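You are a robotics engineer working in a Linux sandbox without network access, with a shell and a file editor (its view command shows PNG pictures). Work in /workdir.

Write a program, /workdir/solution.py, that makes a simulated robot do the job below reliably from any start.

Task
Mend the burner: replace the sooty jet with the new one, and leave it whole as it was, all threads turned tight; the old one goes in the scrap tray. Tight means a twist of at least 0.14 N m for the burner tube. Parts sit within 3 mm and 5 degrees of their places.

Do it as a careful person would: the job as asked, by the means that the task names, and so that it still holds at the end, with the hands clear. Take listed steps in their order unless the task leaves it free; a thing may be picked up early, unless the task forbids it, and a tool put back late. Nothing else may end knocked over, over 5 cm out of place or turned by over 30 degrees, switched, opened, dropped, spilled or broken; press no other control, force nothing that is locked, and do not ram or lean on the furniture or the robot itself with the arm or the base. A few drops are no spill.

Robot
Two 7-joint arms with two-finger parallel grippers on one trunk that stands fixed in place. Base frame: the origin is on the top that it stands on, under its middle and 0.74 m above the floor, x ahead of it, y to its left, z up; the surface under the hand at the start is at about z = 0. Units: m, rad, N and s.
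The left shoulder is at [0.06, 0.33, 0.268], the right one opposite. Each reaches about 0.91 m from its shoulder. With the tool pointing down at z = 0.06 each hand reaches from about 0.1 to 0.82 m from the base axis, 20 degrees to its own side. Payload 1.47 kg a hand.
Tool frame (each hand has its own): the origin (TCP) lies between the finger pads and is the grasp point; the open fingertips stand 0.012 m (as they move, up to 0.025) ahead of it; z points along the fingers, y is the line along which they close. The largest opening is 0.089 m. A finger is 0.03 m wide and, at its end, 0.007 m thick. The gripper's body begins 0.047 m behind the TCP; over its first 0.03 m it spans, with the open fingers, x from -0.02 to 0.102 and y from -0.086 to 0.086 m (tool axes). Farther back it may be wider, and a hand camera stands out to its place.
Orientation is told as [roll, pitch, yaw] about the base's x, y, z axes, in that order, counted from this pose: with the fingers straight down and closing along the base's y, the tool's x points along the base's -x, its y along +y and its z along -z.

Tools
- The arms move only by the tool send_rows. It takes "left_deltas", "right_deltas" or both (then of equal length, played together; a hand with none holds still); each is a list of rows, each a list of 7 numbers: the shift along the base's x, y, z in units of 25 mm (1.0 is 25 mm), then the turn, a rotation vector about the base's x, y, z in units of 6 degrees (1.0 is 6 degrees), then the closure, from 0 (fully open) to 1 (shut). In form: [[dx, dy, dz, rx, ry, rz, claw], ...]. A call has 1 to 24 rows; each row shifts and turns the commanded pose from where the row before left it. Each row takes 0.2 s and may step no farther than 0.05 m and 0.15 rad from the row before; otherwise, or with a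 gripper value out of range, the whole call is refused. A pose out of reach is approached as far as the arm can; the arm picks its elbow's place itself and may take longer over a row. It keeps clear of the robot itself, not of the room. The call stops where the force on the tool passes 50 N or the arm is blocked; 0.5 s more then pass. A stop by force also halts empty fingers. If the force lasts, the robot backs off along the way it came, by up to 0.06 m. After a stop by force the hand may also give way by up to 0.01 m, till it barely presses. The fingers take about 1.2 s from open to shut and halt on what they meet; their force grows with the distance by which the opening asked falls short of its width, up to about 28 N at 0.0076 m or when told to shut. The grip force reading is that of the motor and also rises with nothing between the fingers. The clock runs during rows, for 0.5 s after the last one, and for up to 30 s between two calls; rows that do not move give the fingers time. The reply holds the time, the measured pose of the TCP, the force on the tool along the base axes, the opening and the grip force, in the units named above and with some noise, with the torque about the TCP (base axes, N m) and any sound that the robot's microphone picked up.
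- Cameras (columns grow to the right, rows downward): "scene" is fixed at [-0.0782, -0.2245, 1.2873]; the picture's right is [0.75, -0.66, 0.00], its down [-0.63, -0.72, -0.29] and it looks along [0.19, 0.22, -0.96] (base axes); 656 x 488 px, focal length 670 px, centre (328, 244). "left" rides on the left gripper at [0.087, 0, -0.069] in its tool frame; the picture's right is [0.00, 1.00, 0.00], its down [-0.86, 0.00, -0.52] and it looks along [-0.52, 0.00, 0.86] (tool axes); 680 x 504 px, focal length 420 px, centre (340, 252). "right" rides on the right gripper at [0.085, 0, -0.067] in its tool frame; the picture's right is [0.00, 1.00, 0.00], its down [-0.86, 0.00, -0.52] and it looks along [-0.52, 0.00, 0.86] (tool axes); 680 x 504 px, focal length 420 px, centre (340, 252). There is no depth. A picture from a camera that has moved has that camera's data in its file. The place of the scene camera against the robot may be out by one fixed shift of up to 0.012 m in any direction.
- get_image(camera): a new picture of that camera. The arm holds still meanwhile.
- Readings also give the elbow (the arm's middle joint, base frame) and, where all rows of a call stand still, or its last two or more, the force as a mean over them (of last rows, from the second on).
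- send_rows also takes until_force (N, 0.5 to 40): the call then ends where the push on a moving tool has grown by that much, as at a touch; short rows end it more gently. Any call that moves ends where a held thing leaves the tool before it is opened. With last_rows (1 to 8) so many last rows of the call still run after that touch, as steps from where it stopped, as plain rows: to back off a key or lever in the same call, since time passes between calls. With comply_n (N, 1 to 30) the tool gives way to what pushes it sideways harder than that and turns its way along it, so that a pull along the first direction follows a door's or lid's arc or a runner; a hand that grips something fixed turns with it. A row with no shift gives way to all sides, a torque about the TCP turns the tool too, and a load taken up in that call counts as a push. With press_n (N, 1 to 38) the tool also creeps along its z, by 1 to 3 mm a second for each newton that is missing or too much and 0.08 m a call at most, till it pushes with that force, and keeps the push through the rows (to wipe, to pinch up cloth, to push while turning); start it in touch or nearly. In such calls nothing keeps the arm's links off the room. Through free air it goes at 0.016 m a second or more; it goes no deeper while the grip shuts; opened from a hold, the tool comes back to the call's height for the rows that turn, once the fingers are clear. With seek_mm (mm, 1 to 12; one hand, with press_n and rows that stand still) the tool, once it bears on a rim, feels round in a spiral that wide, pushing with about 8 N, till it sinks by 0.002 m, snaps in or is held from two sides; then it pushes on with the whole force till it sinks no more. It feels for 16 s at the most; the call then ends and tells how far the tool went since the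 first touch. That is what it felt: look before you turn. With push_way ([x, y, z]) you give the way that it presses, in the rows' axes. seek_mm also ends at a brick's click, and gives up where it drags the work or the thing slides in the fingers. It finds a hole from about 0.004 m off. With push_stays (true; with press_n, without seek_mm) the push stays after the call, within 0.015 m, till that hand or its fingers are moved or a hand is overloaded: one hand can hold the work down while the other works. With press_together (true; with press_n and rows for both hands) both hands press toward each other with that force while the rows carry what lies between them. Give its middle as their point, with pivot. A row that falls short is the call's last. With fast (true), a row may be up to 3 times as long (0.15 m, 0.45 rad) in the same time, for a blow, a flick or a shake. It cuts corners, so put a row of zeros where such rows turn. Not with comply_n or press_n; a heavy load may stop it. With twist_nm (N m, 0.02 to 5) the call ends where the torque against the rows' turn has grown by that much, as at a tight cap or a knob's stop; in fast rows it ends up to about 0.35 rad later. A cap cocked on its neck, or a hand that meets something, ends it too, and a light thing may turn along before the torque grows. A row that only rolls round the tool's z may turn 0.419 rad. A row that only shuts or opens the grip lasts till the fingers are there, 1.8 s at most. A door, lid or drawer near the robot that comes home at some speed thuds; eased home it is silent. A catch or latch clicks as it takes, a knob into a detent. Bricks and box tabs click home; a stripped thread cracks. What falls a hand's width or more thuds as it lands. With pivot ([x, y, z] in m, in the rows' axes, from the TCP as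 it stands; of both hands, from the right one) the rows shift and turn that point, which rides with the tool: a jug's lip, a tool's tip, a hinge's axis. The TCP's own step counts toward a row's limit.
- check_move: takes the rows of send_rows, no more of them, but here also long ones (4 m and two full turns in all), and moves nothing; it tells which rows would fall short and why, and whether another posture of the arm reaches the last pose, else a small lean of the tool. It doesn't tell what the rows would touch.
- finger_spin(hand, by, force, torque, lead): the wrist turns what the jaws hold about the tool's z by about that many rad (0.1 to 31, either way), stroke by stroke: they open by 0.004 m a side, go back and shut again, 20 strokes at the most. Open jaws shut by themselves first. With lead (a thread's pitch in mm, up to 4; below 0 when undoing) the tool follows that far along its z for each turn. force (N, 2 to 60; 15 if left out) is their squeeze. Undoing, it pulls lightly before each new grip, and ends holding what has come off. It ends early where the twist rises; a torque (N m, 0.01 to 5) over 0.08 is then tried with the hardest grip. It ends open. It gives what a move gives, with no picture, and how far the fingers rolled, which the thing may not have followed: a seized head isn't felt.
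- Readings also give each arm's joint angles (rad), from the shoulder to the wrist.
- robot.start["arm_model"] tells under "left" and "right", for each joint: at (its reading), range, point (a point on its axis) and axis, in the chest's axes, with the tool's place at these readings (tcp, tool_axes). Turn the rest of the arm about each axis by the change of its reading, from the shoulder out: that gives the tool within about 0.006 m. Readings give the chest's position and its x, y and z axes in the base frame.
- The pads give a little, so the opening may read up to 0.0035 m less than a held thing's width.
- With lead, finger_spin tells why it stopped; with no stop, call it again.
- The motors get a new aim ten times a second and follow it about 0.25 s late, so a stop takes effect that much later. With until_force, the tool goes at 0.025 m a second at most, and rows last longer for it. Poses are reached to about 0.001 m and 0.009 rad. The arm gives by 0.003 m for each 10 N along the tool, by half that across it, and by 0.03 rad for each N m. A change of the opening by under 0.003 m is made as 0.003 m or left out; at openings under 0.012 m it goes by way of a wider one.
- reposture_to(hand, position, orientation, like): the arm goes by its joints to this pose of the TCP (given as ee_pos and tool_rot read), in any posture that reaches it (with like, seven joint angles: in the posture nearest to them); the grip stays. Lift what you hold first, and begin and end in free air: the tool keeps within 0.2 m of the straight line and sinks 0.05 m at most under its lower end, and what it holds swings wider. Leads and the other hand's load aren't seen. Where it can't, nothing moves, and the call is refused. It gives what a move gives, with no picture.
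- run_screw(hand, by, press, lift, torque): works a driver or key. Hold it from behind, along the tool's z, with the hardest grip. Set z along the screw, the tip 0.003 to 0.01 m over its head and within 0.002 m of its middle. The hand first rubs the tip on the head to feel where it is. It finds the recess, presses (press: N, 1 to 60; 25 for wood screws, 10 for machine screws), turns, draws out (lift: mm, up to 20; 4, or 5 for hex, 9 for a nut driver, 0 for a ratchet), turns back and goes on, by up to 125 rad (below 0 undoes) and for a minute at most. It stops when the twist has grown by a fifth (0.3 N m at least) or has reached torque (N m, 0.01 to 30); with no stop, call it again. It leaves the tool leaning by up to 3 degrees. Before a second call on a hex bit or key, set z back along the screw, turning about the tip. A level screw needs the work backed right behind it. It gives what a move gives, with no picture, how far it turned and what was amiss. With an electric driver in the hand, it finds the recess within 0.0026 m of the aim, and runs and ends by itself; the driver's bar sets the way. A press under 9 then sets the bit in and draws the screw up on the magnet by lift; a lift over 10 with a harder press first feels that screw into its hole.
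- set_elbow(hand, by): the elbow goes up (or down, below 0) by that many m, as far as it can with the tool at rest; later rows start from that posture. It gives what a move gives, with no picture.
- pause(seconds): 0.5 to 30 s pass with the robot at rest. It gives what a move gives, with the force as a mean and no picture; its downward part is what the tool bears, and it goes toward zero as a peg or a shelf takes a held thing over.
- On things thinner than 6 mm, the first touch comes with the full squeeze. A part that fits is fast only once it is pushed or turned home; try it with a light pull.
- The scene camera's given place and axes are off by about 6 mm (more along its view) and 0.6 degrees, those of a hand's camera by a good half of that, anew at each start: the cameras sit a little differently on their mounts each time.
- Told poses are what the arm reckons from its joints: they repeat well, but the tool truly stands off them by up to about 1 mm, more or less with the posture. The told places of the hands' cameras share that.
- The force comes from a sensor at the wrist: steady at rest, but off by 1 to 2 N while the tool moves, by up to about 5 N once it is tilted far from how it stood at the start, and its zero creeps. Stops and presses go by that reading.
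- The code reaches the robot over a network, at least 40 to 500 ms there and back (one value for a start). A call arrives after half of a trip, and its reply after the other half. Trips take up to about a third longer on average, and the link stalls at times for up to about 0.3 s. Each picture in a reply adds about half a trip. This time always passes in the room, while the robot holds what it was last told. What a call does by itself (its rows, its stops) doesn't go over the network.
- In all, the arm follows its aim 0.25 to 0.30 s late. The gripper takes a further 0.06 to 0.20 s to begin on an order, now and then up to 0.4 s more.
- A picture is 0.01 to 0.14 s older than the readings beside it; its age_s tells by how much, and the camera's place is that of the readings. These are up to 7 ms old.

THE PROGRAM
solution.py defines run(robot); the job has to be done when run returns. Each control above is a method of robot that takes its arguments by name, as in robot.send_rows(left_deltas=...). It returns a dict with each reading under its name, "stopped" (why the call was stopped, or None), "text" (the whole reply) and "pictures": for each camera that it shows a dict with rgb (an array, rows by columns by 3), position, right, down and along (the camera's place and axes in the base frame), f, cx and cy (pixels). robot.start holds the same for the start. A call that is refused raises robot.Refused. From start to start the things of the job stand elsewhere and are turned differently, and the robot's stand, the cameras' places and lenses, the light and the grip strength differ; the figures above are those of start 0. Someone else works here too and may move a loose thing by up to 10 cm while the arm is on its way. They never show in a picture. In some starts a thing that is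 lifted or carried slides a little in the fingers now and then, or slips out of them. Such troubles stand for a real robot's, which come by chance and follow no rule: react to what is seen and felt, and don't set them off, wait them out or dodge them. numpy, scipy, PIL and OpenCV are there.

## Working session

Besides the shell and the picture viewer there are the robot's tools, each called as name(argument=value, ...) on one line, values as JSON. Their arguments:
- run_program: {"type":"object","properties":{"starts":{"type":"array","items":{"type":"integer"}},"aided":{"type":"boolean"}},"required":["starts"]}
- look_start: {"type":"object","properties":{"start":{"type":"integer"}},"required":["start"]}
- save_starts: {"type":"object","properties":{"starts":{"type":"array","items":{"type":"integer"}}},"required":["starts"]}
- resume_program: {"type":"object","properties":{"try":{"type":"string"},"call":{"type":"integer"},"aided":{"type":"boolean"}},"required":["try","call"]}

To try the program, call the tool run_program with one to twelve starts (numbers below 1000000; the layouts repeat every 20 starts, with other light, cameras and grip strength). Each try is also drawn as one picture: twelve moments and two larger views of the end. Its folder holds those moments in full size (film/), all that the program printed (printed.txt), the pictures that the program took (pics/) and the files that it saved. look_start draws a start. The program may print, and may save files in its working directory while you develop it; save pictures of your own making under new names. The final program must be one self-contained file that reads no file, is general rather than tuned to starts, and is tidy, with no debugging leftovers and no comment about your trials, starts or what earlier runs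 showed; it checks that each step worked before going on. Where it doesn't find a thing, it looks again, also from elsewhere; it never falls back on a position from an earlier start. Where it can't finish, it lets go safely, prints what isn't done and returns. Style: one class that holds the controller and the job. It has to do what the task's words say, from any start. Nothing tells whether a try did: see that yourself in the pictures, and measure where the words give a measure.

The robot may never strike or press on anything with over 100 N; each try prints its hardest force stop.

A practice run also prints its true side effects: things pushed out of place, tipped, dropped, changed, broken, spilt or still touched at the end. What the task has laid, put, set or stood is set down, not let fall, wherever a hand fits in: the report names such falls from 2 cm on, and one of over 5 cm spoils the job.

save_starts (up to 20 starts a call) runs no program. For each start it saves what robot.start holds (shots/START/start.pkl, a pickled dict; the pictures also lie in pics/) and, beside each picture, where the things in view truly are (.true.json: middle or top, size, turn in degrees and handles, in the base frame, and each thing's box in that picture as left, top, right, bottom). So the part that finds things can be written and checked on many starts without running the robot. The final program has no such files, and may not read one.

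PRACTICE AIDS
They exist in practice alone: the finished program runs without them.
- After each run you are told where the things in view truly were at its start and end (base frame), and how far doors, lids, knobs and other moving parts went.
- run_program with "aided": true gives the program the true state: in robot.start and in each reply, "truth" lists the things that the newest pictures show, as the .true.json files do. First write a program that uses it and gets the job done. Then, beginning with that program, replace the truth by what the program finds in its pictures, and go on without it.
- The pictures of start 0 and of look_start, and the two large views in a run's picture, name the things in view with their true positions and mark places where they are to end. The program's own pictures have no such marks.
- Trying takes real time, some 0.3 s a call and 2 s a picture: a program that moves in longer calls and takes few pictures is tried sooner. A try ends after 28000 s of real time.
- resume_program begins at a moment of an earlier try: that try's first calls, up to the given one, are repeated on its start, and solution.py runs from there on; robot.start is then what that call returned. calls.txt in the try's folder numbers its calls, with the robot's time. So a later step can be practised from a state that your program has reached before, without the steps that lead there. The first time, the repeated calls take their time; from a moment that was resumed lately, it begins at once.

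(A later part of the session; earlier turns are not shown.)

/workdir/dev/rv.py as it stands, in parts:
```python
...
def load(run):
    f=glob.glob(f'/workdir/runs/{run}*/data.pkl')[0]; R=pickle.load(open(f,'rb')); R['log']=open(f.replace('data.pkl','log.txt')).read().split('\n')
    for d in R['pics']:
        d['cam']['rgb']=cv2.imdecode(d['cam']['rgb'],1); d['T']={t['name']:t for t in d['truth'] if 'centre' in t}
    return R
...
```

```bash
cd /workdir; grep -n -E '#!|##' runs/073_start247/log.txt | cut -c1-200; grep -n -i -E 'force on the tool (passed|is)|50 N|blocked' runs/073_start247/log.txt | cut -c1-400; cat runs/073_start247/printed.txt | tail -20
```

```text
1:   0.0 ## survey call 0
33:  43.9 ## look_at_new_jet call 27
40:  66.0 ## take_off_shield call 35
48:  79.4 #! CHAOS drops shield
51:  84.8 #! the shield slipped out of the fingers
73: 116.6 ## take_off_tube call 67
127: 205.3 #! CHAOS drops tube
130: 210.0 #! the tube slipped out of the fingers
188: 309.3 ## scrap_old_jet call 177
227: 368.9 ## fit_new_jet call 214
231: 373.7 #! the new jet is not where it was
274: 444.6 #! the new jet slipped out of the fingers
304: 496.6 #! the right hand did not get where it was sent
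326: 536.4 #! CHAOS drops new jet
329: 542.2 #! the new jet slipped out of the fingers
420: 671.6 ## screw_on_tube call 408
303: 496.6 r n4  p=[180.  134.7 101.6] r=[  2.1 -14.8 -23.8] F=[0.3, 0.2, -0.9] Tz=0.01 op=42.5 q=[-65 -16 144 123  -8  45 -70] el=538 stops so far: 1, the hardest at 50 N | stopped in row 4 (right hand): the force on the tool passed its limit at 50 N (the readings are from after the stop); the
305: 501.0 r n16  p=[304.6  47.  279.5] r=[  -0.1    0.2 -123. ] F=[0.5, -0.2, -1.2] Tz=-0.01 op=45.5 q=[-72   9 132 115  -7  71   6] el=563 stops so far: 1, the hardest at 50 N
306: 505.6 r n16  p=[180.  127.8  65.5] r=[ -0.3 -15.3 -23. ] F=[0.0, -0.3, -0.8] Tz=0.02 op=45.5 q=[-65 -21 145 124  -4  43 -73] el=525 stops so far: 1, the hardest at 50 N
309: 507.3 r n1  p=[181.5 126.9  51.8] r=[ -0.1 -15.2 -24.2] F=[0.7, 0.3, -0.8] Tz=-0.02 op=45.5 q=[-66 -23 145 124  -3  41 -73] el=520 stops so far: 1, the hardest at 50 N
310: 508.4 r n1  p=[182.4 126.7  50.5] r=[ -0.1 -15.2 -24.2] F=[0.4, 0.4, -0.8] Tz=-0.01 op=45.5 q=[-66 -23 145 124  -2  40 -73] el=520 stops so far: 1, the hardest at 50 N
311: 510.2 r n5 {'until_force': 3.0} p=[182.5 126.   26.7] r=[ -0.1 -15.2 -24.2] F=[0.1, -0.1, -0.4] Tz=0.0 op=45.5 q=[-67 -27 147 125   0  37 -74] el=510 stops so far: 1, the hardest at 50 N
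312: 511.8 r n1  p=[182.4 126.7  28. ] r=[  0.1 -15.1 -24.3] F=[0.7, 0.0, 2.1] Tz=0.0 op=29.9 q=[-67 -27 146 125   0  37 -74] el=511 stops so far: 1, the hardest at 50 N
313: 519.7 r n15  p=[175.7  13.4  51.8] r=[ 0.1  0.1 29.8] F=[0.1, 0.0, -1.1] Tz=0.0 op=29.9 q=[ -56    0  128  151    0   29 -139] el=561 stops so far: 1, the hardest at 50 N
314: 522.6 r n15 {'until_force': 2.5} p=[175.5  13.7  27.5] r=[ 0.   0.  29.7] F=[0.3, -0.7, 0.8] Tz=0.0 op=29.9 q=[ -57   -8  131  151   14   25 -148] el=554 stops so far: 1, the hardest at 50 N | stopped in row 10 (right hand): the force on the tool changed by as much as was asked; the commanded pose now lies on the
315: 524.0 r n1  p=[175.5  13.6  27.4] r=[ 0.   0.  29.7] F=[0.0, -0.4, -0.4] Tz=-0.01 op=44.9 q=[ -57   -8  131  151   14   25 -148] el=554 stops so far: 1, the hardest at 50 N
316: 525.1 r n1  p=[175.7  13.2  65.2] r=[ 0.1 -0.1 29.7] F=[0.2, -0.1, -1.0] Tz=-0.01 op=44.9 q=[ -54    4  124  151   -7   32 -133] el=562 stops so far: 1, the hardest at 50 N
319: 530.1 r n16  p=[174.4   1.   67.8] r=[  0.5  45.1 -59.8] F=[-0.3, -0.3, -0.5] Tz=-0.07 op=27.9 q=[ -55   16  109  161   81   26 -143] el=555 stops so far: 1, the hardest at 50 N
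322: 531.7 r n1  p=[174.4  -0.2  53.8] r=[  0.5  45.  -59.8] F=[0.0, -0.2, -0.8] Tz=-0.04 op=27.9 q=[ -47    8  102  160   88   33 -149] el=560 stops so far: 1, the hardest at 50 N
323: 532.8 r n1  p=[172.3  -0.4  52.6] r=[ -0.1  44.9 -60.2] F=[0.1, 0.0, -0.7] Tz=-0.02 op=27.9 q=[ -48    7  103  160   88   34 -148] el=560 stops so far: 1, the hardest at 50 N
324: 534.7 r n5 {'until_force': 3.0} p=[172.8  -0.4  29.2] r=[ -0.2  44.9 -60.3] F=[0.1, -0.3, -0.3] Tz=-0.03 op=27.9 q=[ -52  -15  107  158  100   54 -153] el=547 stops so far: 1, the hardest at 50 N
325: 536.4 r n1  p=[172.7  -0.4  29.3] r=[ -0.2  44.9 -60.2] F=[0.0, -0.1, 0.0] Tz=-0.05 op=13.6 q=[ -52  -15  107  158  100   54 -153] el=547 stops so far: 1, the hardest at 50 N
327: 540.5 r n10  p=[210.8  27.6 139.6] r=[  -0.2   25.  -100.1] F=[0.0, -0.2, -0.4] Tz=0.0 op=25.5 q=[-109   20  177  162   19   14  -30] el=562 heard: thud | stops so far: 1, the hardest at 50 N
328: 542.2 r n1  p=[211.   27.7 139.6] r=[  -0.2   25.  -100.1] F=[0.4, -0.2, -0.7] Tz=0.02 op=0.0 q=[-109   20  176  162   19   13  -30] el=562 stops so far: 1, the hardest at 50 N
330: 545.2 r n9  p=[460.1 189.8 330.2] r=[   0.    20.  -160.1] F=[0.2, -0.2, -0.8] Tz=0.01 op=0.0 q=[-99 -26 146  76   4  65  31] el=512 stops so far: 1, the hardest at 50 N
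331: 547.5 r n1  p=[460.1 189.9 330. ] r=[   0.    20.  -160.1] F=[0.3, -0.3, -0.8] Tz=0.02 op=88.9 q=[-99 -26 146  76   4  65  31] el=512 stops so far: 1, the hardest at 50 N
333: 550.1 r n5 {'fast': True} p=[499.9  29.3 330.2] r=[  -0.2   18.1 -169.8] F=[0.4, -0.4, -0.5] Tz=0.02 op=88.9 q=[-96  -7 136 100  -5  60  33] el=555 stops so far: 1, the hardest at 50 N
335: 552.6 r n5 {'fast': True} p=[ 519.6 -140.4  330.6] r=[ -0.2  14.9 179.7] F=[0.4, -0.2, -0.7] Tz=0.01 op=88.9 q=[-103   11  133  112  -17   63   35] el=562 stops so far: 1, the hardest at 50 N
337: 555.6 r n8 {'fast': True} p=[219.5 -61.3 330.2] r=[   0.    20.2 -110.1] F=[0.0, 0.0, 0.1] Tz=0.01 op=88.9 q=[-89  56 158 145 -21  68   9] el=474 stops so far: 1, the hardest at 50 N
339: 558.1 r n6 {'fast': True} p=[180.5 171.3 330. ] r=[  -0.1   19.7 -109.9] F=[0.3, -0.3, -0.3] Tz=0.01 op=88.9 q=[-71   9 151 115  -9  54  13] el=565 stops so far: 1, the hardest at 50 N
341: 560.9 r n7 {'fast': True} p=[260.5 249.9 330.6] r=[  0.1  19.9 -40.1] F=[0.8, 0.1, -0.6] Tz=0.02 op=88.9 q=[-86 -29 135  71  40  87 -89] el=505 stops so far: 1, the hardest at 50 N
343: 563.5 r n6 {'fast': True} p=[298.7  19.8 329.6] r=[  0.1  20.3 -20.1] F=[0.1, -0.4, -1.3] Tz=-0.05 op=88.9 q=[ -80    9  130  107   12   86 -112] el=563 stops so far: 1, the hardest at 50 N
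345: 566.0 r n6 {'fast': True} p=[ 301.3 -220.2  330.9] r=[  0.   20.  -29.8] F=[0.1, -0.2, -0.7] Tz=-0.02 op=88.9 q=[-104   48  138  127  -11   97 -105] el=494 stops so far: 1, the hardest at 50 N
346: 567.6 r n0 {'hand': 'right', 'by': 0.04391123300555722} p=[ 301.3 -220.2  331.1] r=[ -0.1  20.  -30. ] F=[-0.5, -0.3, -0.8] Tz=-0.05 op=88.9 q=[-132   35  154  128    2   95 -123] el=536 stops so far: 1, the hardest at 50 N
349: 572.2 r n10  p=[211.5 -19.1 116.5] r=[  0.1   9.7 -29.9] F=[0.1, 0.1, -0.7] Tz=-0.01 op=88.9 q=[-86  16 145 152   1  42 -91] el=561 stops so far: 1, the hardest at 50 N
350: 573.2 r n1  p=[213.6 -19.4 117. ] r=[ -0.1  10.3 -30. ] F=[0.1, 0.3, -1.1] Tz=0.0 op=88.9 q=[-86  16 144 151   1  42 -92] el=561 stops so far: 1, the hardest at 50 N
352: 578.4 r n16  p=[239.1 -35.3  54.5] r=[  -0.1   10.  -150.2] F=[0.4, -0.2, -0.4] Tz=0.01 op=88.9 q=[-94   7 151 161 -26  18  51] el=564 stops so far: 1, the hardest at 50 N
353: 579.5 r n1  p=[238.1 -36.1  55.3] r=[  -0.1   10.  -150. ] F=[0.3, -0.1, -0.4] Tz=0.0 op=88.9 q=[-94   8 151 161 -26  19  51] el=565 stops so far: 1, the hardest at 50 N
357: 583.5 r n5  p=[234.6 -41.4  64.7] r=[   0.1   15.4 -115.9] F=[-0.2, 0.1, -0.2] Tz=-0.02 op=27.5 q=[-89  14 138 167 -32  10  16] el=562 stops so far: 1, the hardest at 50 N
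360: 585.2 r n1  p=[235.2 -42.6  51.3] r=[   0.1   15.2 -116. ] F=[0.1, 0.3, -0.7] Tz=0.0 op=27.5 q=[-87  10 136 167 -30   6  15] el=563 stops so far: 1, the hardest at 50 N
361: 587.4 r n5 {'until_force': 3.0} p=[234.4 -42.5  28.1] r=[   0.    15.1 -116.1] F=[-1.6, -2.7, 7.1] Tz=-0.02 op=27.5 q=[-67   3 122 168 -10  -2   1] el=562 stops so far: 1, the hardest at 50 N | stopped in row 5 (right hand): the force on the tool changed by as much as was asked; the commanded pose now lies on the 
362: 588.4 r n1  p=[234.8 -42.2  28.5] r=[   0.1   15.1 -115.9] F=[-0.2, -0.3, -0.7] Tz=-0.01 op=27.5 q=[-68   3 122 168 -11  -1   1] el=562 stops so far: 1, the hardest at 50 N
363: 590.1 r n1  p=[235.2 -42.   28.8] r=[   0.1   15.2 -115.9] F=[-0.7, 0.2, 0.5] Tz=-0.03 op=14.1 q=[-68   3 122 168 -11  -1   1] el=562 stops so far: 1, the hardest at 50 N
364: 596.9 r n9  p=[173.8   4.2  53.6] r=[  0.1  15.2 -59.9] F=[0.4, 0.2, -0.5] Tz=0.01 op=14.1 q=[-40  19  98 160 -21  17 -43] el=547 stops so far: 1, the hardest at 50 N
365: 599.9 r n16 {'until_force': 2.5} p=[174.3   4.4  28.9] r=[  0.2  15.2 -59.9] F=[0.0, 0.0, -0.4] Tz=-0.02 op=13.6 q=[-22  17  80 160 -19  10 -45] el=546 stops so far: 1, the hardest at 50 N | stopped in row 11 (right hand): the force on the tool changed by as much as was asked; the commanded pose now lies on the
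366: 601.3 r n1  p=[174.2   4.4  28.8] r=[  0.2  15.2 -59.9] F=[-0.1, 0.1, -0.5] Tz=-0.01 op=27.5 q=[-22  17  80 160 -19  10 -45] el=546 stops so far: 1, the hardest at 50 N
367: 602.6 r n1  p=[174.    4.2  67.1] r=[  0.3  15.2 -59.9] F=[0.2, 0.0, -0.7] Tz=-0.02 op=27.5 q=[-47  21 106 160 -22  20 -42] el=546 stops so far: 1, the hardest at 50 N
370: 605.3 r n4  p=[175.8   1.3  67.4] r=[  0.2  45.2 -60.8] F=[0.0, 0.0, -0.5] Tz=-0.04 op=27.5 q=[-47  47  78 168 -27   2 -66] el=458 stops so far: 1, the hardest at 50 N
371: 606.5 r n0 {'hand': 'right', 'by': 0.0971072983873278} p=[175.7   1.2  67.2] r=[  0.2  45.  -60.8] F=[0.1, 0.0, 0.0] Tz=-0.02 op=27.5 q=[-47  47  78 168 -27   2 -66] el=458 right hand out of reach, approached as far as the arm can: row 1 | stops so far: 1, the hardest at 50 N
374: 608.1 r n1  p=[175.6   1.5  53. ] r=[  0.1  45.1 -61.6] F=[-0.2, 0.3, -0.5] Tz=-0.04 op=27.5 q=[-42  47  72 168 -27  -2 -67] el=456 stops so far: 1, the hardest at 50 N
375: 609.9 r n5 {'until_force': 3.0} p=[175.1   1.4  29.6] r=[  0.   45.1 -61.6] F=[0.3, 0.2, -0.6] Tz=0.0 op=27.5 q=[-35  48  64 166 -27  -6 -70] el=447 stops so far: 1, the hardest at 50 N
376: 611.6 r n1  p=[174.9   1.4  29.7] r=[  0.1  45.1 -61.6] F=[0.4, 0.3, -0.6] Tz=0.01 op=13.6 q=[-35  48  64 167 -27  -7 -70] el=448 stops so far: 1, the hardest at 50 N
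377: 619.2 r n24  p=[301.1  94.2 140.2] r=[ -0.3 -21.6 166.4] F=[-0.3, 0.0, -0.5] Tz=-0.02 op=13.6 q=[ -1  28  60 114  -4  59  73] el=516 stops so far: 1, the hardest at 50 N
378: 621.7 r n8  p=[344.6 126.9 118.4] r=[ -0.6 -45.  120.5] F=[0.0, -0.3, -0.6] Tz=-0.04 op=13.6 q=[-14  36  64 125  25  28  81] el=492 stops so far: 1, the hardest at 50 N
379: 622.8 r n1  p=[346.8 125.4 117.8] r=[  0.2 -44.8 119.9] F=[-0.2, 0.1, -0.7] Tz=-0.05 op=13.6 q=[-14  36  64 125  25  29  81] el=492 stops so far: 1, the hardest at 50 N
383: 624.4 r n1  p=[347.  125.  116.7] r=[  0.1 -44.8 120. ] F=[-0.3, 0.1, -0.1] Tz=-0.05 op=13.6 q=[-14  36  64 125  25  29  81] el=491 stops so far: 1, the hardest at 50 N
384: 625.5 r n1  p=[346.5 125.7 116.7] r=[  0.1 -44.8 120. ] F=[0.1, 0.0, -0.8] Tz=-0.03 op=13.6 q=[-14  36  64 125  25  29  81] el=491 stops so far: 1, the hardest at 50 N
385: 626.9 r n3  p=[340.3 123.1 105.2] r=[  0.2 -44.9 119.5] F=[0.2, 0.0, -0.6] Tz=0.0 op=13.6 q=[-14  38  64 127  24  27  81] el=486 stops so far: 1, the hardest at 50 N
386: 628.5 r n8 {'until_force': 3.0} p=[341.4 122.8 102.4] r=[  0.2 -44.9 119.5] F=[-0.2, 0.3, 0.3] Tz=-0.02 op=13.6 q=[-14  38  64 126  24  26  81] el=484 stops so far: 1, the hardest at 50 N | stopped in row 4 (right hand): the force on the tool changed by as much as was asked; the commanded pose now lies on the 
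387: 630.8 r n7 {'press_n': 3, 'comply_n': 2} p=[341.2 122.6 102.4] r=[  0.1 -45.  119.6] F=[-0.4, -0.2, 2.3] Tz=-0.04 op=13.6 q=[-14  38  64 126  24  26  81] el=484 stops so far: 1, the hardest at 50 N
388: 632.7 r n5 {'press_n': 1, 'comply_n': 2} p=[341.2 122.5 102.4] r=[  0.2 -44.9 119.5] F=[0.0, 0.0, 0.3] Tz=-0.01 op=13.6 q=[-14  38  64 126  24  26  81] el=485 stops so far: 1, the hardest at 50 N
390: 634.1 r n3  p=[345.6 125.8 105.3] r=[  0.2 -44.8 120. ] F=[-0.1, 0.2, -0.5] Tz=-0.03 op=13.6 q=[-13  38  63 125  23  28  81] el=484 stops so far: 1, the hardest at 50 N
391: 635.2 r n1  p=[346.3 126.7 105.2] r=[ -0.6 -45.  120.5] F=[-0.5, 0.2, -0.9] Tz=-0.07 op=13.6 q=[-13  38  63 125  23  27  81] el=483 stops so far: 1, the hardest at 50 N
392: 636.8 r n8 {'until_force': 3.0} p=[346.4 125.7 101.7] r=[ -0.6 -44.9 120.5] F=[0.8, -0.1, -0.8] Tz=-0.02 op=13.6 q=[-13  39  63 125  23  27  80] el=482 stops so far: 1, the hardest at 50 N | stopped in row 4 (right hand): the force on the tool changed by as much as was asked; the commanded pose now lies on the 
393: 639.0 r n7 {'press_n': 10, 'comply_n': 2} p=[346.6 125.8  96.5] r=[ -0.7 -45.5 120.8] F=[-0.5, -1.3, 9.1] Tz=0.0 op=13.6 q=[-13  40  63 125  23  26  79] el=478 stops so far: 1, the hardest at 50 N
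394: 640.9 r n5 {'press_n': 1, 'comply_n': 2} p=[346.6 125.8  96.6] r=[ -0.2 -45.4 120.2] F=[0.8, -0.8, 2.7] Tz=0.01 op=13.6 q=[-13  40  62 125  23  26  80] el=478 stops so far: 1, the hardest at 50 N
396: 642.4 r n1  p=[346.2 125.1  95.3] r=[ -0.2 -45.4 120.2] F=[-0.1, 0.1, -0.2] Tz=-0.02 op=27.5 q=[-13  40  62 125  23  26  80] el=478 stops so far: 1, the hardest at 50 N
397: 643.6 r n2  p=[345.6 125.3 135. ] r=[ -0.2 -45.4 120.1] F=[0.2, 0.2, -0.1] Tz=0.0 op=27.5 q=[-16  34  67 125  25  31  82] el=498 stops so far: 1, the hardest at 50 N
398: 646.7 r n8  p=[334.9 147.2 150.6] r=[  0.    0.1 149.9] F=[0.1, 0.0, -0.8] Tz=-0.01 op=27.5 q=[ 23  26  43 104 -20  58 104] el=516 stops so far: 1, the hardest at 50 N
399: 647.8 r n1  p=[334.2 146.5 149.2] r=[ -0.1   0.1 149.9] F=[-0.1, 0.0, -0.4] Tz=-0.01 op=27.5 q=[ 23  25  43 104 -20  58 104] el=516 stops so far: 1, the hardest at 50 N
403: 649.4 r n1  p=[333.5 146.  135.5] r=[  0.    0.1 149.9] F=[0.1, 0.1, -0.6] Tz=0.0 op=27.5 q=[ 23  27  42 105 -21  56 105] el=513 stops so far: 1, the hardest at 50 N
404: 650.5 r n1  p=[334.4 146.7 137.1] r=[  0.    0.1 150.4] F=[0.2, -0.1, -0.6] Tz=0.0 op=27.5 q=[ 23  27  42 105 -21  56 104] el=513 stops so far: 1, the hardest at 50 N
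405: 652.3 r n5 {'until_force': 3.0} p=[334.8 146.2 113.5] r=[  0.    0.1 150.4] F=[0.5, -0.1, -0.4] Tz=0.0 op=27.5 q=[ 24  28  41 106 -23  54 105] el=507 stops so far: 1, the hardest at 50 N
406: 654.0 r n1  p=[334.7 146.3 113.6] r=[  0.    0.1 150.4] F=[0.5, -0.1, -0.8] Tz=0.0 op=12.1 q=[ 24  28  41 106 -23  54 105] el=507 stops so far: 1, the hardest at 50 N
407: 656.4 r n8 {'press_n': 13, 'comply_n': 2} p=[334.7 146.4 112.3] r=[ -0.2   0.1 150.4] F=[-1.9, -3.1, 13.3] Tz=-0.01 op=12.1 q=[ 25  28  40 107 -23  53 105] el=506 stops so far: 1, the hardest at 50 N
408: 658.8 r n8 {'press_n': 17, 'comply_n': 2} p=[334.9 145.4 107.7] r=[ -0.6   0.1 150.4] F=[0.0, -0.8, 14.9] Tz=0.0 op=12.1 q=[ 24  28  40 107 -23  52 105] el=506 heard: snap | stops so far: 1, the hardest at 50 N
409: 660.7 r n5 {'press_n': 1, 'comply_n': 2} p=[334.9 144.8 107.6] r=[ -0.1   0.1 150.4] F=[0.9, 0.9, 2.7] Tz=0.0 op=12.1 q=[ 25  29  40 107 -23  52 105] el=506 stops so far: 1, the hardest at 50 N
410: 662.1 r n1  p=[334.1 144.2 105.5] r=[  0.4  -0.1 150.4] F=[0.1, 0.0, -0.3] Tz=0.0 op=27.9 q=[ 25  29  40 107 -23  53 105] el=505 stops so far: 1, the hardest at 50 N
411: 663.4 r n2  p=[334.1 145.8 150.5] r=[ -0.1   0.  149.8] F=[0.2, -0.2, -0.9] Tz=0.0 op=27.9 q=[ 24  25  42 105 -19  58 103] el=518 stops so far: 1, the hardest at 50 N
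412: 664.5 r n1  p=[334.7 146.8 149.3] r=[ -0.1   0.  150.4] F=[-0.1, -0.1, -0.7] Tz=-0.02 op=27.9 q=[ 24  25  41 104 -19  58 103] el=517 stops so far: 1, the hardest at 50 N
415: 666.7 r n1  p=[334.7 146.7 149.4] r=[ -0.1   0.  150.4] F=[0.1, -0.2, -0.3] Tz=-0.02 op=0.0 q=[ 24  25  41 104 -19  58 103] el=517 stops so far: 1, the hardest at 50 N
416: 667.8 r n1  p=[334.3 146.5 136.1] r=[  0.    0.  150.4] F=[0.0, -0.3, -0.2] Tz=0.0 op=0.0 q=[ 24  26  41 105 -20  56 103] el=514 stops so far: 1, the hardest at 50 N
417: 670.6 r n11 {'until_force': 2.5} p=[334.4 146.4 120.3] r=[  0.    0.1 150.4] F=[0.0, -0.8, 0.3] Tz=0.0 op=0.0 q=[ 25  27  40 106 -21  54 104] el=510 stops so far: 1, the hardest at 50 N | stopped in row 10 (right hand): the force on the tool changed by as much as was asked; the commanded pose now lies on the
419: 671.6 r n1  p=[334.2 145.6 145.2] r=[ -0.1   0.  149.8] F=[0.1, 0.0, -0.2] Tz=-0.01 op=0.0 q=[ 24  25  41 105 -19  57 103] el=517 stops so far: 1, the hardest at 50 N
chaos shield
Setback: the shield slipped out of the fingers.
chaos tube
Setback: the tube slipped out of the fingers.
Setback: the new jet is not where it was.
Setback: the new jet slipped out of the fingers.
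Setback: the right hand did not get where it was sent.
chaos new jet
Setback: the new jet slipped out of the fingers.
t 671.6
```

```bash
cd /workdir; grep -n -E '#!|##' runs/073_start241/log.txt | cut -c1-200; cat runs/073_start241/printed.txt | tail -20
```

```text
1:   0.0 ## survey call 0
32:  45.8 ## look_at_new_jet call 26
39:  63.7 ## take_off_shield call 34
49:  84.9 #! CHAOS drops shield
52:  91.3 #! the shield slipped out of the fingers
73: 124.2 ## take_off_tube call 67
134: 229.5 ## scrap_old_jet call 121
160: 276.7 #! CHAOS drops old jet
163: 282.0 #! the old jet slipped out of the fingers
206: 353.1 ## fit_new_jet call 191
219: 367.4 #! CHAOS drops new jet
222: 382.2 #! the new jet slipped out of the fingers
247: 429.5 #! the right hand did not get where it was sent
250: 436.1 #! neither hand gets at the new jet
273: 475.5 #! the right hand did not get where it was sent
276: 482.1 #! neither hand gets at the new jet
302: 532.9 #! neither hand gets at the new jet
328: 582.7 #! neither hand gets at the new jet
chaos shield
Setback: the shield slipped out of the fingers.
chaos old jet
Setback: the old jet slipped out of the fingers.
chaos new jet
Setback: the new jet slipped out of the fingers.
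Setback: the right hand did not get where it was sent.
Setback: neither hand gets at the new jet.
Setback: the right hand did not get where it was sent.
Setback: neither hand gets at the new jet.
Setback: neither hand gets at the new jet.
Setback: neither hand gets at the new jet.
Not done: fit the new jet; screw the burner tube on tight; put the wind shield back.
t 584.5
```

```bash
cd /workdir; sed -n 266,306p runs/073_start247/log.txt | sed -E 's/ +/ /g' | cut -c1-200; ls runs/073_start247 runs/073_start247/film; echo; sed -n 240,304p runs/073_start241/log.txt | grep -v ' pic ' | sed -E 's/ +/ /g' | cut -c1-230
```

```text
 423.9 check: right hand would fall short: row 4 (row 4: the arm would meet the other arm; short by 0.018 m and 0.0 rad; another posture of the arm reaches the last
 430.8 r n14 p=[ 47.5 179.2 68.2] r=[ 0.4 -30.1 159.8] F=[0.4, 0.0, -0.6] Tz=0.0 op=44.9 q=[-70 -23 151 122 59 49 58] el=520 
 430.8 pic 54
 430.8 # confirm new jet [ 45.9 180.4 6. 70.3 0. ] q=0.65 err [-2.1 1.4 0. ] y174 t90
 432.5 r n1 p=[ 45.1 180.4 54.1] r=[ 0.3 -30.1 160.4] F=[0.6, 0.0, -0.8] Tz=0.0 op=44.9 q=[-68 -26 149 121 62 49 55] el=513 
 434.4 r n5 {'until_force': 3.0} p=[ 45.6 180.4 30.8] r=[ 0.3 -30.1 160.3] F=[0.2, -0.2, -0.8] Tz=-0.03 op=44.9 q=[-69 -29 150 120 66 49 52] el=502 
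 436.1 r n1 p=[ 45.6 180.4 31. ] r=[ 0.3 -30.1 160.3] F=[0.1, -0.4, -0.8] Tz=-0.04 op=29.9 q=[-69 -29 150 120 66 49 52] el=502 
 444.6 r n24 p=[145.3 89.7 121.6] r=[ -0.1 -21. -129.4] F=[0.3, 0.0, -1.5] Tz=-0.03 op=0.0 q=[-70 -18 142 115 19 72 11] el=533 heard: thud | stopped in row 16 (right hand): the held thing left the too
 444.6 #! the new jet slipped out of the fingers
 448.0 r n10 p=[460.5 189.6 329.7] r=[ 0.2 20. -159.9] F=[0.3, -0.1, -0.8] Tz=0.02 op=0.0 q=[-88 -32 128 76 16 66 24] el=501 
 450.2 r n1 p=[460.6 189.5 329.2] r=[ 0.1 20.1 -159.9] F=[0.1, -0.1, -0.8] Tz=0.01 op=88.9 q=[-88 -31 128 76 16 66 24] el=501 
 450.2 pic 55
 452.8 r n5 {'fast': True} p=[500.5 29.3 329.4] r=[ 0. 18.3 -169.8] F=[0.5, -0.2, -0.7] Tz=0.02 op=88.9 q=[-77 -11 114 100 2 60 28] el=551 
 452.8 pic 56
 455.4 r n5 {'fast': True} p=[ 519.8 -139.5 330. ] r=[ -0.1 14.8 179.6] F=[0.0, -0.2, -1.0] Tz=0.02 op=88.9 q=[-83 18 117 111 -27 66 42] el=554 
 455.4 pic 57
 458.4 r n8 {'fast': True} p=[218.9 -60.1 330.8] r=[ 0.2 20. -110.2] F=[0.3, -0.1, -0.3] Tz=0.02 op=88.9 q=[-76 60 151 144 -31 73 19] el=454 
 459.9 r n0 {'hand': 'right', 'by': 0.03422756304252756} p=[219.7 -59.8 330.5] r=[ 0. 19.8 -110.5] F=[0.2, 0.1, -0.7] Tz=0.01 op=88.9 q=[-99 52 164 145 -14 66 2] el=487 
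 459.9 pic 58
 462.5 r n6 {'fast': True} p=[180.6 171.1 329.9] r=[ 0. 19.7 -110. ] F=[0.2, 0.5, -0.7] Tz=0.01 op=88.9 q=[-70 9 149 115 -10 54 14] el=564 
 462.5 pic 59
 465.6 r n7 {'fast': True} p=[259.7 248.8 329.3] r=[ -0.1 20.3 -39.7] F=[0.6, -0.1, -0.9] Tz=0.0 op=88.9 q=[-85 -30 133 72 41 87 -90] el=505 
 465.6 pic 60
 468.4 r n6 {'fast': True} p=[300.1 20.3 329.6] r=[ 0.3 20. -20.1] F=[0.0, 0.4, -0.5] Tz=0.0 op=88.9 q=[ -79 9 128 107 12 85 -111] el=563 
 468.4 pic 61
 471.1 r n6 {'fast': True} p=[ 300.3 -219.9 330.4] r=[ 0.2 20.1 -30.2] F=[0.2, 0.1, -1.0] Tz=-0.01 op=88.9 q=[-104 48 138 128 -11 97 -104] el=491 
 472.7 r n0 {'hand': 'right', 'by': 0.046811233005557236} p=[ 300.4 -219.5 330.3] r=[ 0.1 20.1 -30.1] F=[0.0, 0.1, -0.6] Tz=-0.01 op=88.9 q=[-131 36 153 128 2 95 -122] el=534 
 472.7 pic 62
 472.7 # peaks new jet [175. 120.] 0.39; [ 240. -220.] 0.22; [ 305. -280.] 0.15; [-65. 210.] 0.14;
 477.9 r n14 p=[147.5 136. 115.9] r=[ 0. 9.8 -30. ] F=[0.2, -0.1, -0.7] Tz=-0.01 op=88.9 q=[-75 -9 151 127 21 43 -89] el=550 
 479.0 r n1 p=[147.5 136.1 117.5] r=[ 0.1 9.8 -30. ] F=[0.3, 0.2, -0.9] Tz=0.01 op=88.9 q=[-75 -9 151 128 20 43 -89] el=550 
 479.0 pic 63
 486.0 r n24 p=[156.7 120.6 105.1] r=[ 0.2 30.1 -179.9] F=[0.3, -0.1, -0.8] Tz=0.01 op=88.9 q=[-59 -12 148 130 -35 45 115] el=546 
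 487.2 r n2 p=[156.4 120.2 51.6] r=[ 0.2 30.1 -180. ] F=[0.8, -0.1, -0.9] Tz=0.02 op=88.9 q=[-59 -20 147 131 -34 37 117] el=528 
 487.2 pic 64
 487.2 # find new jet [178.2 122.9 6. 249.7 0. ] q=0.64 err [-0.8 0.9 0. ] y-24 t90
 494.8 r n24 p=[177.5 122.5 141.6] r=[ -0.3 -13.1 -30.1] F=[0.2, -0.4, -1.0] Tz=0.01 op=44.9 q=[-63 -11 142 121 -6 55 -67] el=547 
 496.6 r n4 p=[180. 134.7 101.6] r=[ 2.1 -14.8 -23.8] F=[0.3, 0.2, -0.9] Tz=0.01 op=42.5 q=[-65 -16 144 123 -8 45 -70] el=538 stops so far: 1, the hardest at 50 N | stopped in row 4 (right hand): the 
 496.6 #! the right hand did not get where it was sent
 501.0 r n16 p=[304.6 47. 279.5] r=[ -0.1 0.2 -123. ] F=[0.5, -0.2, -1.2] Tz=-0.01 op=45.5 q=[-72 9 132 115 -7 71 6] el=563 stops so far: 1, the hardest at 50 N
 505.6 r n16 p=[180. 127.8 65.5] r=[ -0.3 -15.3 -23. ] F=[0.0, -0.3, -0.8] Tz=0.02 op=45.5 q=[-65 -21 145 124 -4 43 -73] el=525 stops so far: 1, the hardest at 50 N
runs/073_start247:
calls.txt
data.pkl
film
film.png
log.txt
pics
printed.txt
solution.py
state_fit_new_jet.pkl
state_look_at_new_jet.pkl
state_scrap_old_jet.pkl
state_screw_on_tube.pkl
state_survey.pkl
state_take_off_shield.pkl
state_take_off_tube.pkl

runs/073_start247/film:
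00_0s.png
01_27s.png
02_65s.png
03_102s.png
04_130s.png
05_162s.png
06_205s.png
07_264s.png
08_327s.png
09_455s.png
10_561s.png
11_672s.png

 411.1 # peaks new jet [495. 200.] 0.63; [655. 255.] 0.23; [ 240. -315.] 0.21; [ 570. -230.] 0.14;
 417.3 r n14 {'fast': True} p=[498.9 200.4 200.6] r=[ -0.1 30.2 -179.8] F=[0.2, 0.4, 0.2] Tz=-0.04 op=88.3 q=[ 37 36 28 82 -50 58 83] el=477 
 425.6 r n23 p=[479.9 227.1 117. ] r=[ -0.2 10.2 -59.9] F=[0.2, 0.3, -0.4] Tz=0.02 op=88.3 q=[ 43 51 13 61 -1 65 -69] el=411 
 425.6 # find new jet [496.7 200.6 6. 235.7 0. ] q=1.05 err [-0.3 -0.4 0. ] y-26 t90
 429.5 r n22 p=[479.6 227.1 260.1] r=[ -0.2 10.1 -59.9] F=[0.4, 0.5, -0.2] Tz=0.03 op=88.3 q=[ 47 60 13 21 -2 96 -67] el=368 right hand out of reach, approached as far as the arm can: row 5 (row 5: the arm is stretched; short by 0
 429.5 #! the right hand did not get where it was sent
 432.7 r n9 {'fast': True} p=[300.4 -57.1 277.8] r=[ 0.1 0.2 -131.5] F=[-0.1, 0.3, 0.1] Tz=0.01 op=88.3 q=[ 38 -23 9 131 4 72 -3] el=558 
 436.1 r n10 {'fast': True} p=[ 329. -360.2 330.3] r=[ 0. 0. -179.9] F=[0.4, 0.6, -0.3] Tz=0.0 op=88.3 q=[ 15 -43 -14 135 -10 87 5] el=518 
 436.1 #! neither hand gets at the new jet
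 440.8 r n15 {'fast': True} p=[459.5 190.7 329.6] r=[ 0.1 19.8 -160.1] F=[-0.1, 0.3, 0.2] Tz=-0.03 op=88.3 q=[ 39 25 23 74 -24 68 46] el=513 
 444.3 r n5 {'fast': True} p=[499.7 31. 330.2] r=[ 0.1 18.2 -169.9] F=[0.3, 0.5, 0.3] Tz=-0.02 op=88.3 q=[ 25 6 19 99 -14 61 39] el=555 
 447.0 r n5 {'fast': True} p=[ 520.3 -140. 329.5] r=[ -0.4 14.9 -179.9] F=[-0.4, 0.5, 0.5] Tz=-0.01 op=88.3 q=[ 15 -7 9 112 -5 61 26] el=565 
 450.5 r n8 {'fast': True} p=[220. -60.6 330.3] r=[ 0. 20.1 -110.1] F=[0.4, 0.3, 0.2] Tz=0.02 op=88.3 q=[ 47 -50 6 146 12 65 -21] el=496 
 454.1 r n6 {'fast': True} p=[180.8 169.1 330. ] r=[ -0.1 19.9 -110.2] F=[0.1, 0.2, 0.1] Tz=0.0 op=88.3 q=[ 45 -10 30 116 4 53 4] el=564 
 457.4 r n7 {'fast': True} p=[260. 250. 329.2] r=[ -0.4 20.1 -40.3] F=[0.3, 0.3, -0.2] Tz=0.03 op=88.3 q=[ 48 25 22 73 11 78 -74] el=514 
 460.4 r n6 {'fast': True} p=[300.3 19.7 330.5] r=[ 0.1 19.9 -20. ] F=[0.1, 0.0, -0.1] Tz=0.02 op=88.3 q=[ 30 -5 15 106 19 88 -118] el=564 
 464.1 r n6 {'fast': True} p=[ 300.4 -218.5 329.5] r=[ -0.3 20. -30. ] F=[0.2, 0.3, 0.2] Tz=0.03 op=88.3 q=[ 21 -30 -7 127 11 97 -134] el=547 
 464.1 # peaks new jet [500. 200.] 0.62; [655. 255.] 0.23; [ 240. -315.] 0.21; [ 570. -230.] 0.14;
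 470.0 r n13 p=[472.1 214.2 117.4] r=[ 0.2 10.2 -29.9] F=[0.3, 0.3, 0.0] Tz=0.02 op=88.3 q=[ 44 53 10 57 2 72 -100] el=404 
 471.9 r n1 p=[471.5 216.5 115.8] r=[ 0. 9.8 -29.9] F=[0.6, 0.3, 0.0] Tz=0.02 op=88.3 q=[ 45 54 10 56 1 72 -100] el=401 
 471.9 # find new jet [497. 201.1 6. 236.8 0. ] q=1.10 err [0. 0.1 0. ] y-26 t90
 475.5 r n24 p=[471.4 215.5 233.5] r=[ 0.1 9.7 -29.9] F=[0.2, 0.4, -0.1] Tz=0.02 op=88.3 q=[ 47 59 11 27 0 96 -98] el=376 right hand out of reach, approached as far as the arm can: row 4 (row 4: the arm is stretched; short by 0.01
 475.5 #! the right hand did not get where it was sent
 478.6 r n9 {'fast': True} p=[300.4 -57.5 276.9] r=[ 0.1 0.4 -131.6] F=[0.0, 0.3, 0.0] Tz=0.0 op=88.3 q=[ 41 -23 7 131 3 71 -2] el=559 
 482.1 r n10 {'fast': True} p=[ 330.3 -360.4 330.7] r=[ 0. -0.2 179.8] F=[-0.1, 0.3, 0.0] Tz=0.01 op=88.3 q=[ 18 -43 -16 134 -11 88 7] el=517 
 482.1 #! neither hand gets at the new jet
 487.4 r n15 {'fast': True} p=[461.8 189.3 330.4] r=[ -0.2 19.7 -160.3] F=[0.0, 0.6, 0.1] Tz=-0.03 op=88.3 q=[ 41 25 20 74 -22 68 45] el=514 
 490.8 r n5 {'fast': True} p=[499.3 31.8 329.7] r=[ 0. 18.1 -169.6] F=[0.0, 0.6, 0.3] Tz=-0.03 op=88.3 q=[ 28 6 16 99 -13 61 38] el=555 
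 493.5 r n5 {'fast': True} p=[ 519.8 -140.4 330.6] r=[ -0.2 15.1 179.8] F=[0.2, 0.4, 0.3] Tz=-0.02 op=88.3 q=[ 18 -8 6 113 -6 61 27] el=565 
 497.0 r n8 {'fast': True} p=[219.6 -60.3 330.1] r=[ -0.2 19.9 -110.1] F=[0.3, 0.4, 0.4] Tz=0.0 op=88.3 q=[ 50 -50 4 146 10 65 -19] el=497 
 500.7 r n6 {'fast': True} p=[180.5 168.5 330.7] r=[ 0.1 19.8 -110.1] F=[0.3, 0.3, 0.1] Tz=0.01 op=88.3 q=[ 49 -10 27 116 3 53 5] el=565 
 504.5 r n7 {'fast': True} p=[259. 250.9 330.4] r=[ -0.2 20. -40.3] F=[0.1, 0.3, -0.1] Tz=0.02 op=88.3 q=[ 51 24 18 73 12 78 -75] el=515 
 507.5 r n6 {'fast': True} p=[300.1 19.7 329.7] r=[ 0.3 20.1 -19.8] F=[0.3, 0.4, -0.3] Tz=0.03 op=88.3 q=[ 33 -5 12 107 19 88 -118] el=565 
 510.5 r n6 {'fast': True} p=[ 299.7 -220.8 330.1] r=[ 0.1 20. -29.8] F=[0.5, 0.4, 0.0] Tz=0.04 op=88.3 q=[ 26 -31 -10 128 9 96 -133] el=545 
 510.5 # peaks new jet [500. 200.] 0.62; [ 240. -315.] 0.21; [655. 255.] 0.18; [ 570. -230.] 0.14;
 516.5 r n15 p=[485. 226.9 116.6] r=[ -0.1 10. -59.9] F=[0.5, 0.4, -0.5] Tz=0.04 op=88.3 q=[ 46 52 7 60 4 65 -72] el=408 
 518.5 r n1 p=[484.3 227.6 116.9] r=[ -0.1 10. -59.9] F=[0.2, 0.5, -0.1] Tz=0.03 op=88.3 q=[ 46 52 7 60 4 65 -72] el=408 
 523.1 r n12 p=[439.9 164.5 187.6] r=[ 0.4 10.1 30.3] F=[0.3, 0.2, -0.4] Tz=0.02 op=88.3 q=[ 39 44 20 61 -9 86 -153] el=445 
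 523.1 # find new jet [496.9 200.7 6. 236.1 0. ] q=0.90 err [-0.1 -0.3 0. ] y-26 t90
 530.4 r n24 p=[ 359.9 -215.4 315.1] r=[ 0.3 3.1 -121.9] F=[0.4, 0.6, 0.1] Tz=0.01 op=88.3 q=[ 9 -34 8 133 7 78 -44] el=541 
 532.9 r n8 p=[ 328.9 -360.5 329.5] r=[ 0.2 0.1 -180. ] F=[0.3, 0.5, -0.1] Tz=0.01 op=88.3 q=[-12 -41 4 135 2 86 -9] el=523 
 532.9 #! neither hand gets at the new jet
 537.5 r n15 {'fast': True} p=[460.3 191.1 329.3] r=[ 0. 19.8 -160.1] F=[0.6, 0.7, 0.2] Tz=-0.02 op=88.3 q=[ 23 31 48 73 -38 73 52] el=502 
```

```bash
cd /workdir; sed -n 303p runs/073_start247/log.txt | cut -c1-700; python - <<'E'
import pickle,numpy as np,cv2
d=pickle.load(open('runs/073_start247/data.pkl','rb'))
for i in (63,64,65,66):
    p=d['pics'][i]
    print(i,p['t'],[(t['name'],np.round(np.array(t['centre'])*1000).astype(int).tolist()) for t in p['truth'] if 'centre' in t])
    print('   ',{k:np.round(v*[1000,1000,1000,1,1]).astype(int).tolist() for k,v in p['parts'].items()})
ims=[cv2.imdecode(d['pics'][i]['cam']['rgb'],1)[...,::-1] for i in (63,64,65,60)]
cv2.imwrite('pics/x.png',cv2.resize(np.vstack([np.hstack(ims[:2]),np.hstack(ims[2:])]),None,fx=.8,fy=.8))
E
grep -n "" runs/073_start247/calls.txt | sed -n 292,300p | cut -c1-200
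```

```text
 496.6 r n4  p=[180.  134.7 101.6] r=[  2.1 -14.8 -23.8] F=[0.3, 0.2, -0.9] Tz=0.01 op=42.5 q=[-65 -16 144 123  -8  45 -70] el=538 stops so far: 1, the hardest at 50 N | stopped in row 4 (right hand): the force on the tool passed its limit at 50 N (the readings are from after the stop); the
63 479.0 [('wind shield', [218, 118, 51]), ('new jet', [179, 122, 6]), ('burner tube', [270, 69, 40]), ('bench burner', [335, 145, 38]), ('scrap tray', [265, 305, 9]), ('small gas can', [315, -135, 70]), ('burner leaflet', [561, 114, 133])]
    {'burner': [334, 147, 38, 0, 90], 'tray': [263, 306, 9, 0, 90], 'shield': [230, 110, 51, 52, 90], 'tube': [270, 69, 40, 119, 90], 'old jet': [262, 308, 18, 0, 90], 'new jet': [175, 120, 6, 0, 0]}
64 487.2 [('wind shield', [218, 118, 51]), ('new jet', [179, 122, 6]), ('burner tube', [270, 69, 40]), ('bench burner', [335, 145, 38]), ('scrap tray', [265, 305, 9]), ('small gas can', [315, -135, 70]), ('burner leaflet', [561, 114, 133])]
    {'burner': [334, 147, 38, 0, 90], 'tray': [263, 306, 9, 0, 90], 'shield': [230, 110, 51, 52, 90], 'tube': [270, 69, 40, 119, 90], 'old jet': [262, 308, 18, 0, 90], 'new jet': [175, 120, 6, 0, 0]}
65 505.6 [('wind shield', [220, 114, 51]), ('new jet', [179, 122, 6]), ('burner tube', [270, 69, 40]), ('bench burner', [335, 145, 38]), ('scrap tray', [265, 305, 9]), ('small gas can', [315, -135, 70]), ('burner leaflet', [561, 114, 133])]
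    {'burner': [334, 147, 38, 0, 90], 'tray': [263, 306, 9, 0, 90], 'shield': [230, 110, 51, 52, 90], 'tube': [270, 69, 40, 119, 90], 'old jet': [262, 308, 18, 0, 90], 'new jet': [178, 123, 6, 247, 0]}
66 525.1 [('wind shield', [223, 108, 51]), ('new jet', [168, 9, 6]), ('burner tube', [270, 69, 40]), ('small gas can', [315, -135, 70]), ('bench burner', [335, 145, 38]), ('scrap tray', [265, 305, 9]), ('burner leaflet', [561, 114, 133])]
    {'burner': [334, 147, 38, 0, 90], 'tray': [263, 306, 9, 0, 90], 'shield': [230, 110, 51, 52, 90], 'tube': [270, 69, 40, 119, 90], 'old jet': [262, 308, 18, 0, 90], 'new jet': [170, 11, 6, -60, 0]}
292:292 488.9 s check_move
293:293 494.8 s send_rows
294:294 496.6 s send_rows
295:295 496.9 s check_move
296:296 501.0 s send_rows
297:297 501.5 s check_move
298:298 505.6 s send_rows
299:299 505.9 s get_image
300:300 507.3 s send_rows
```

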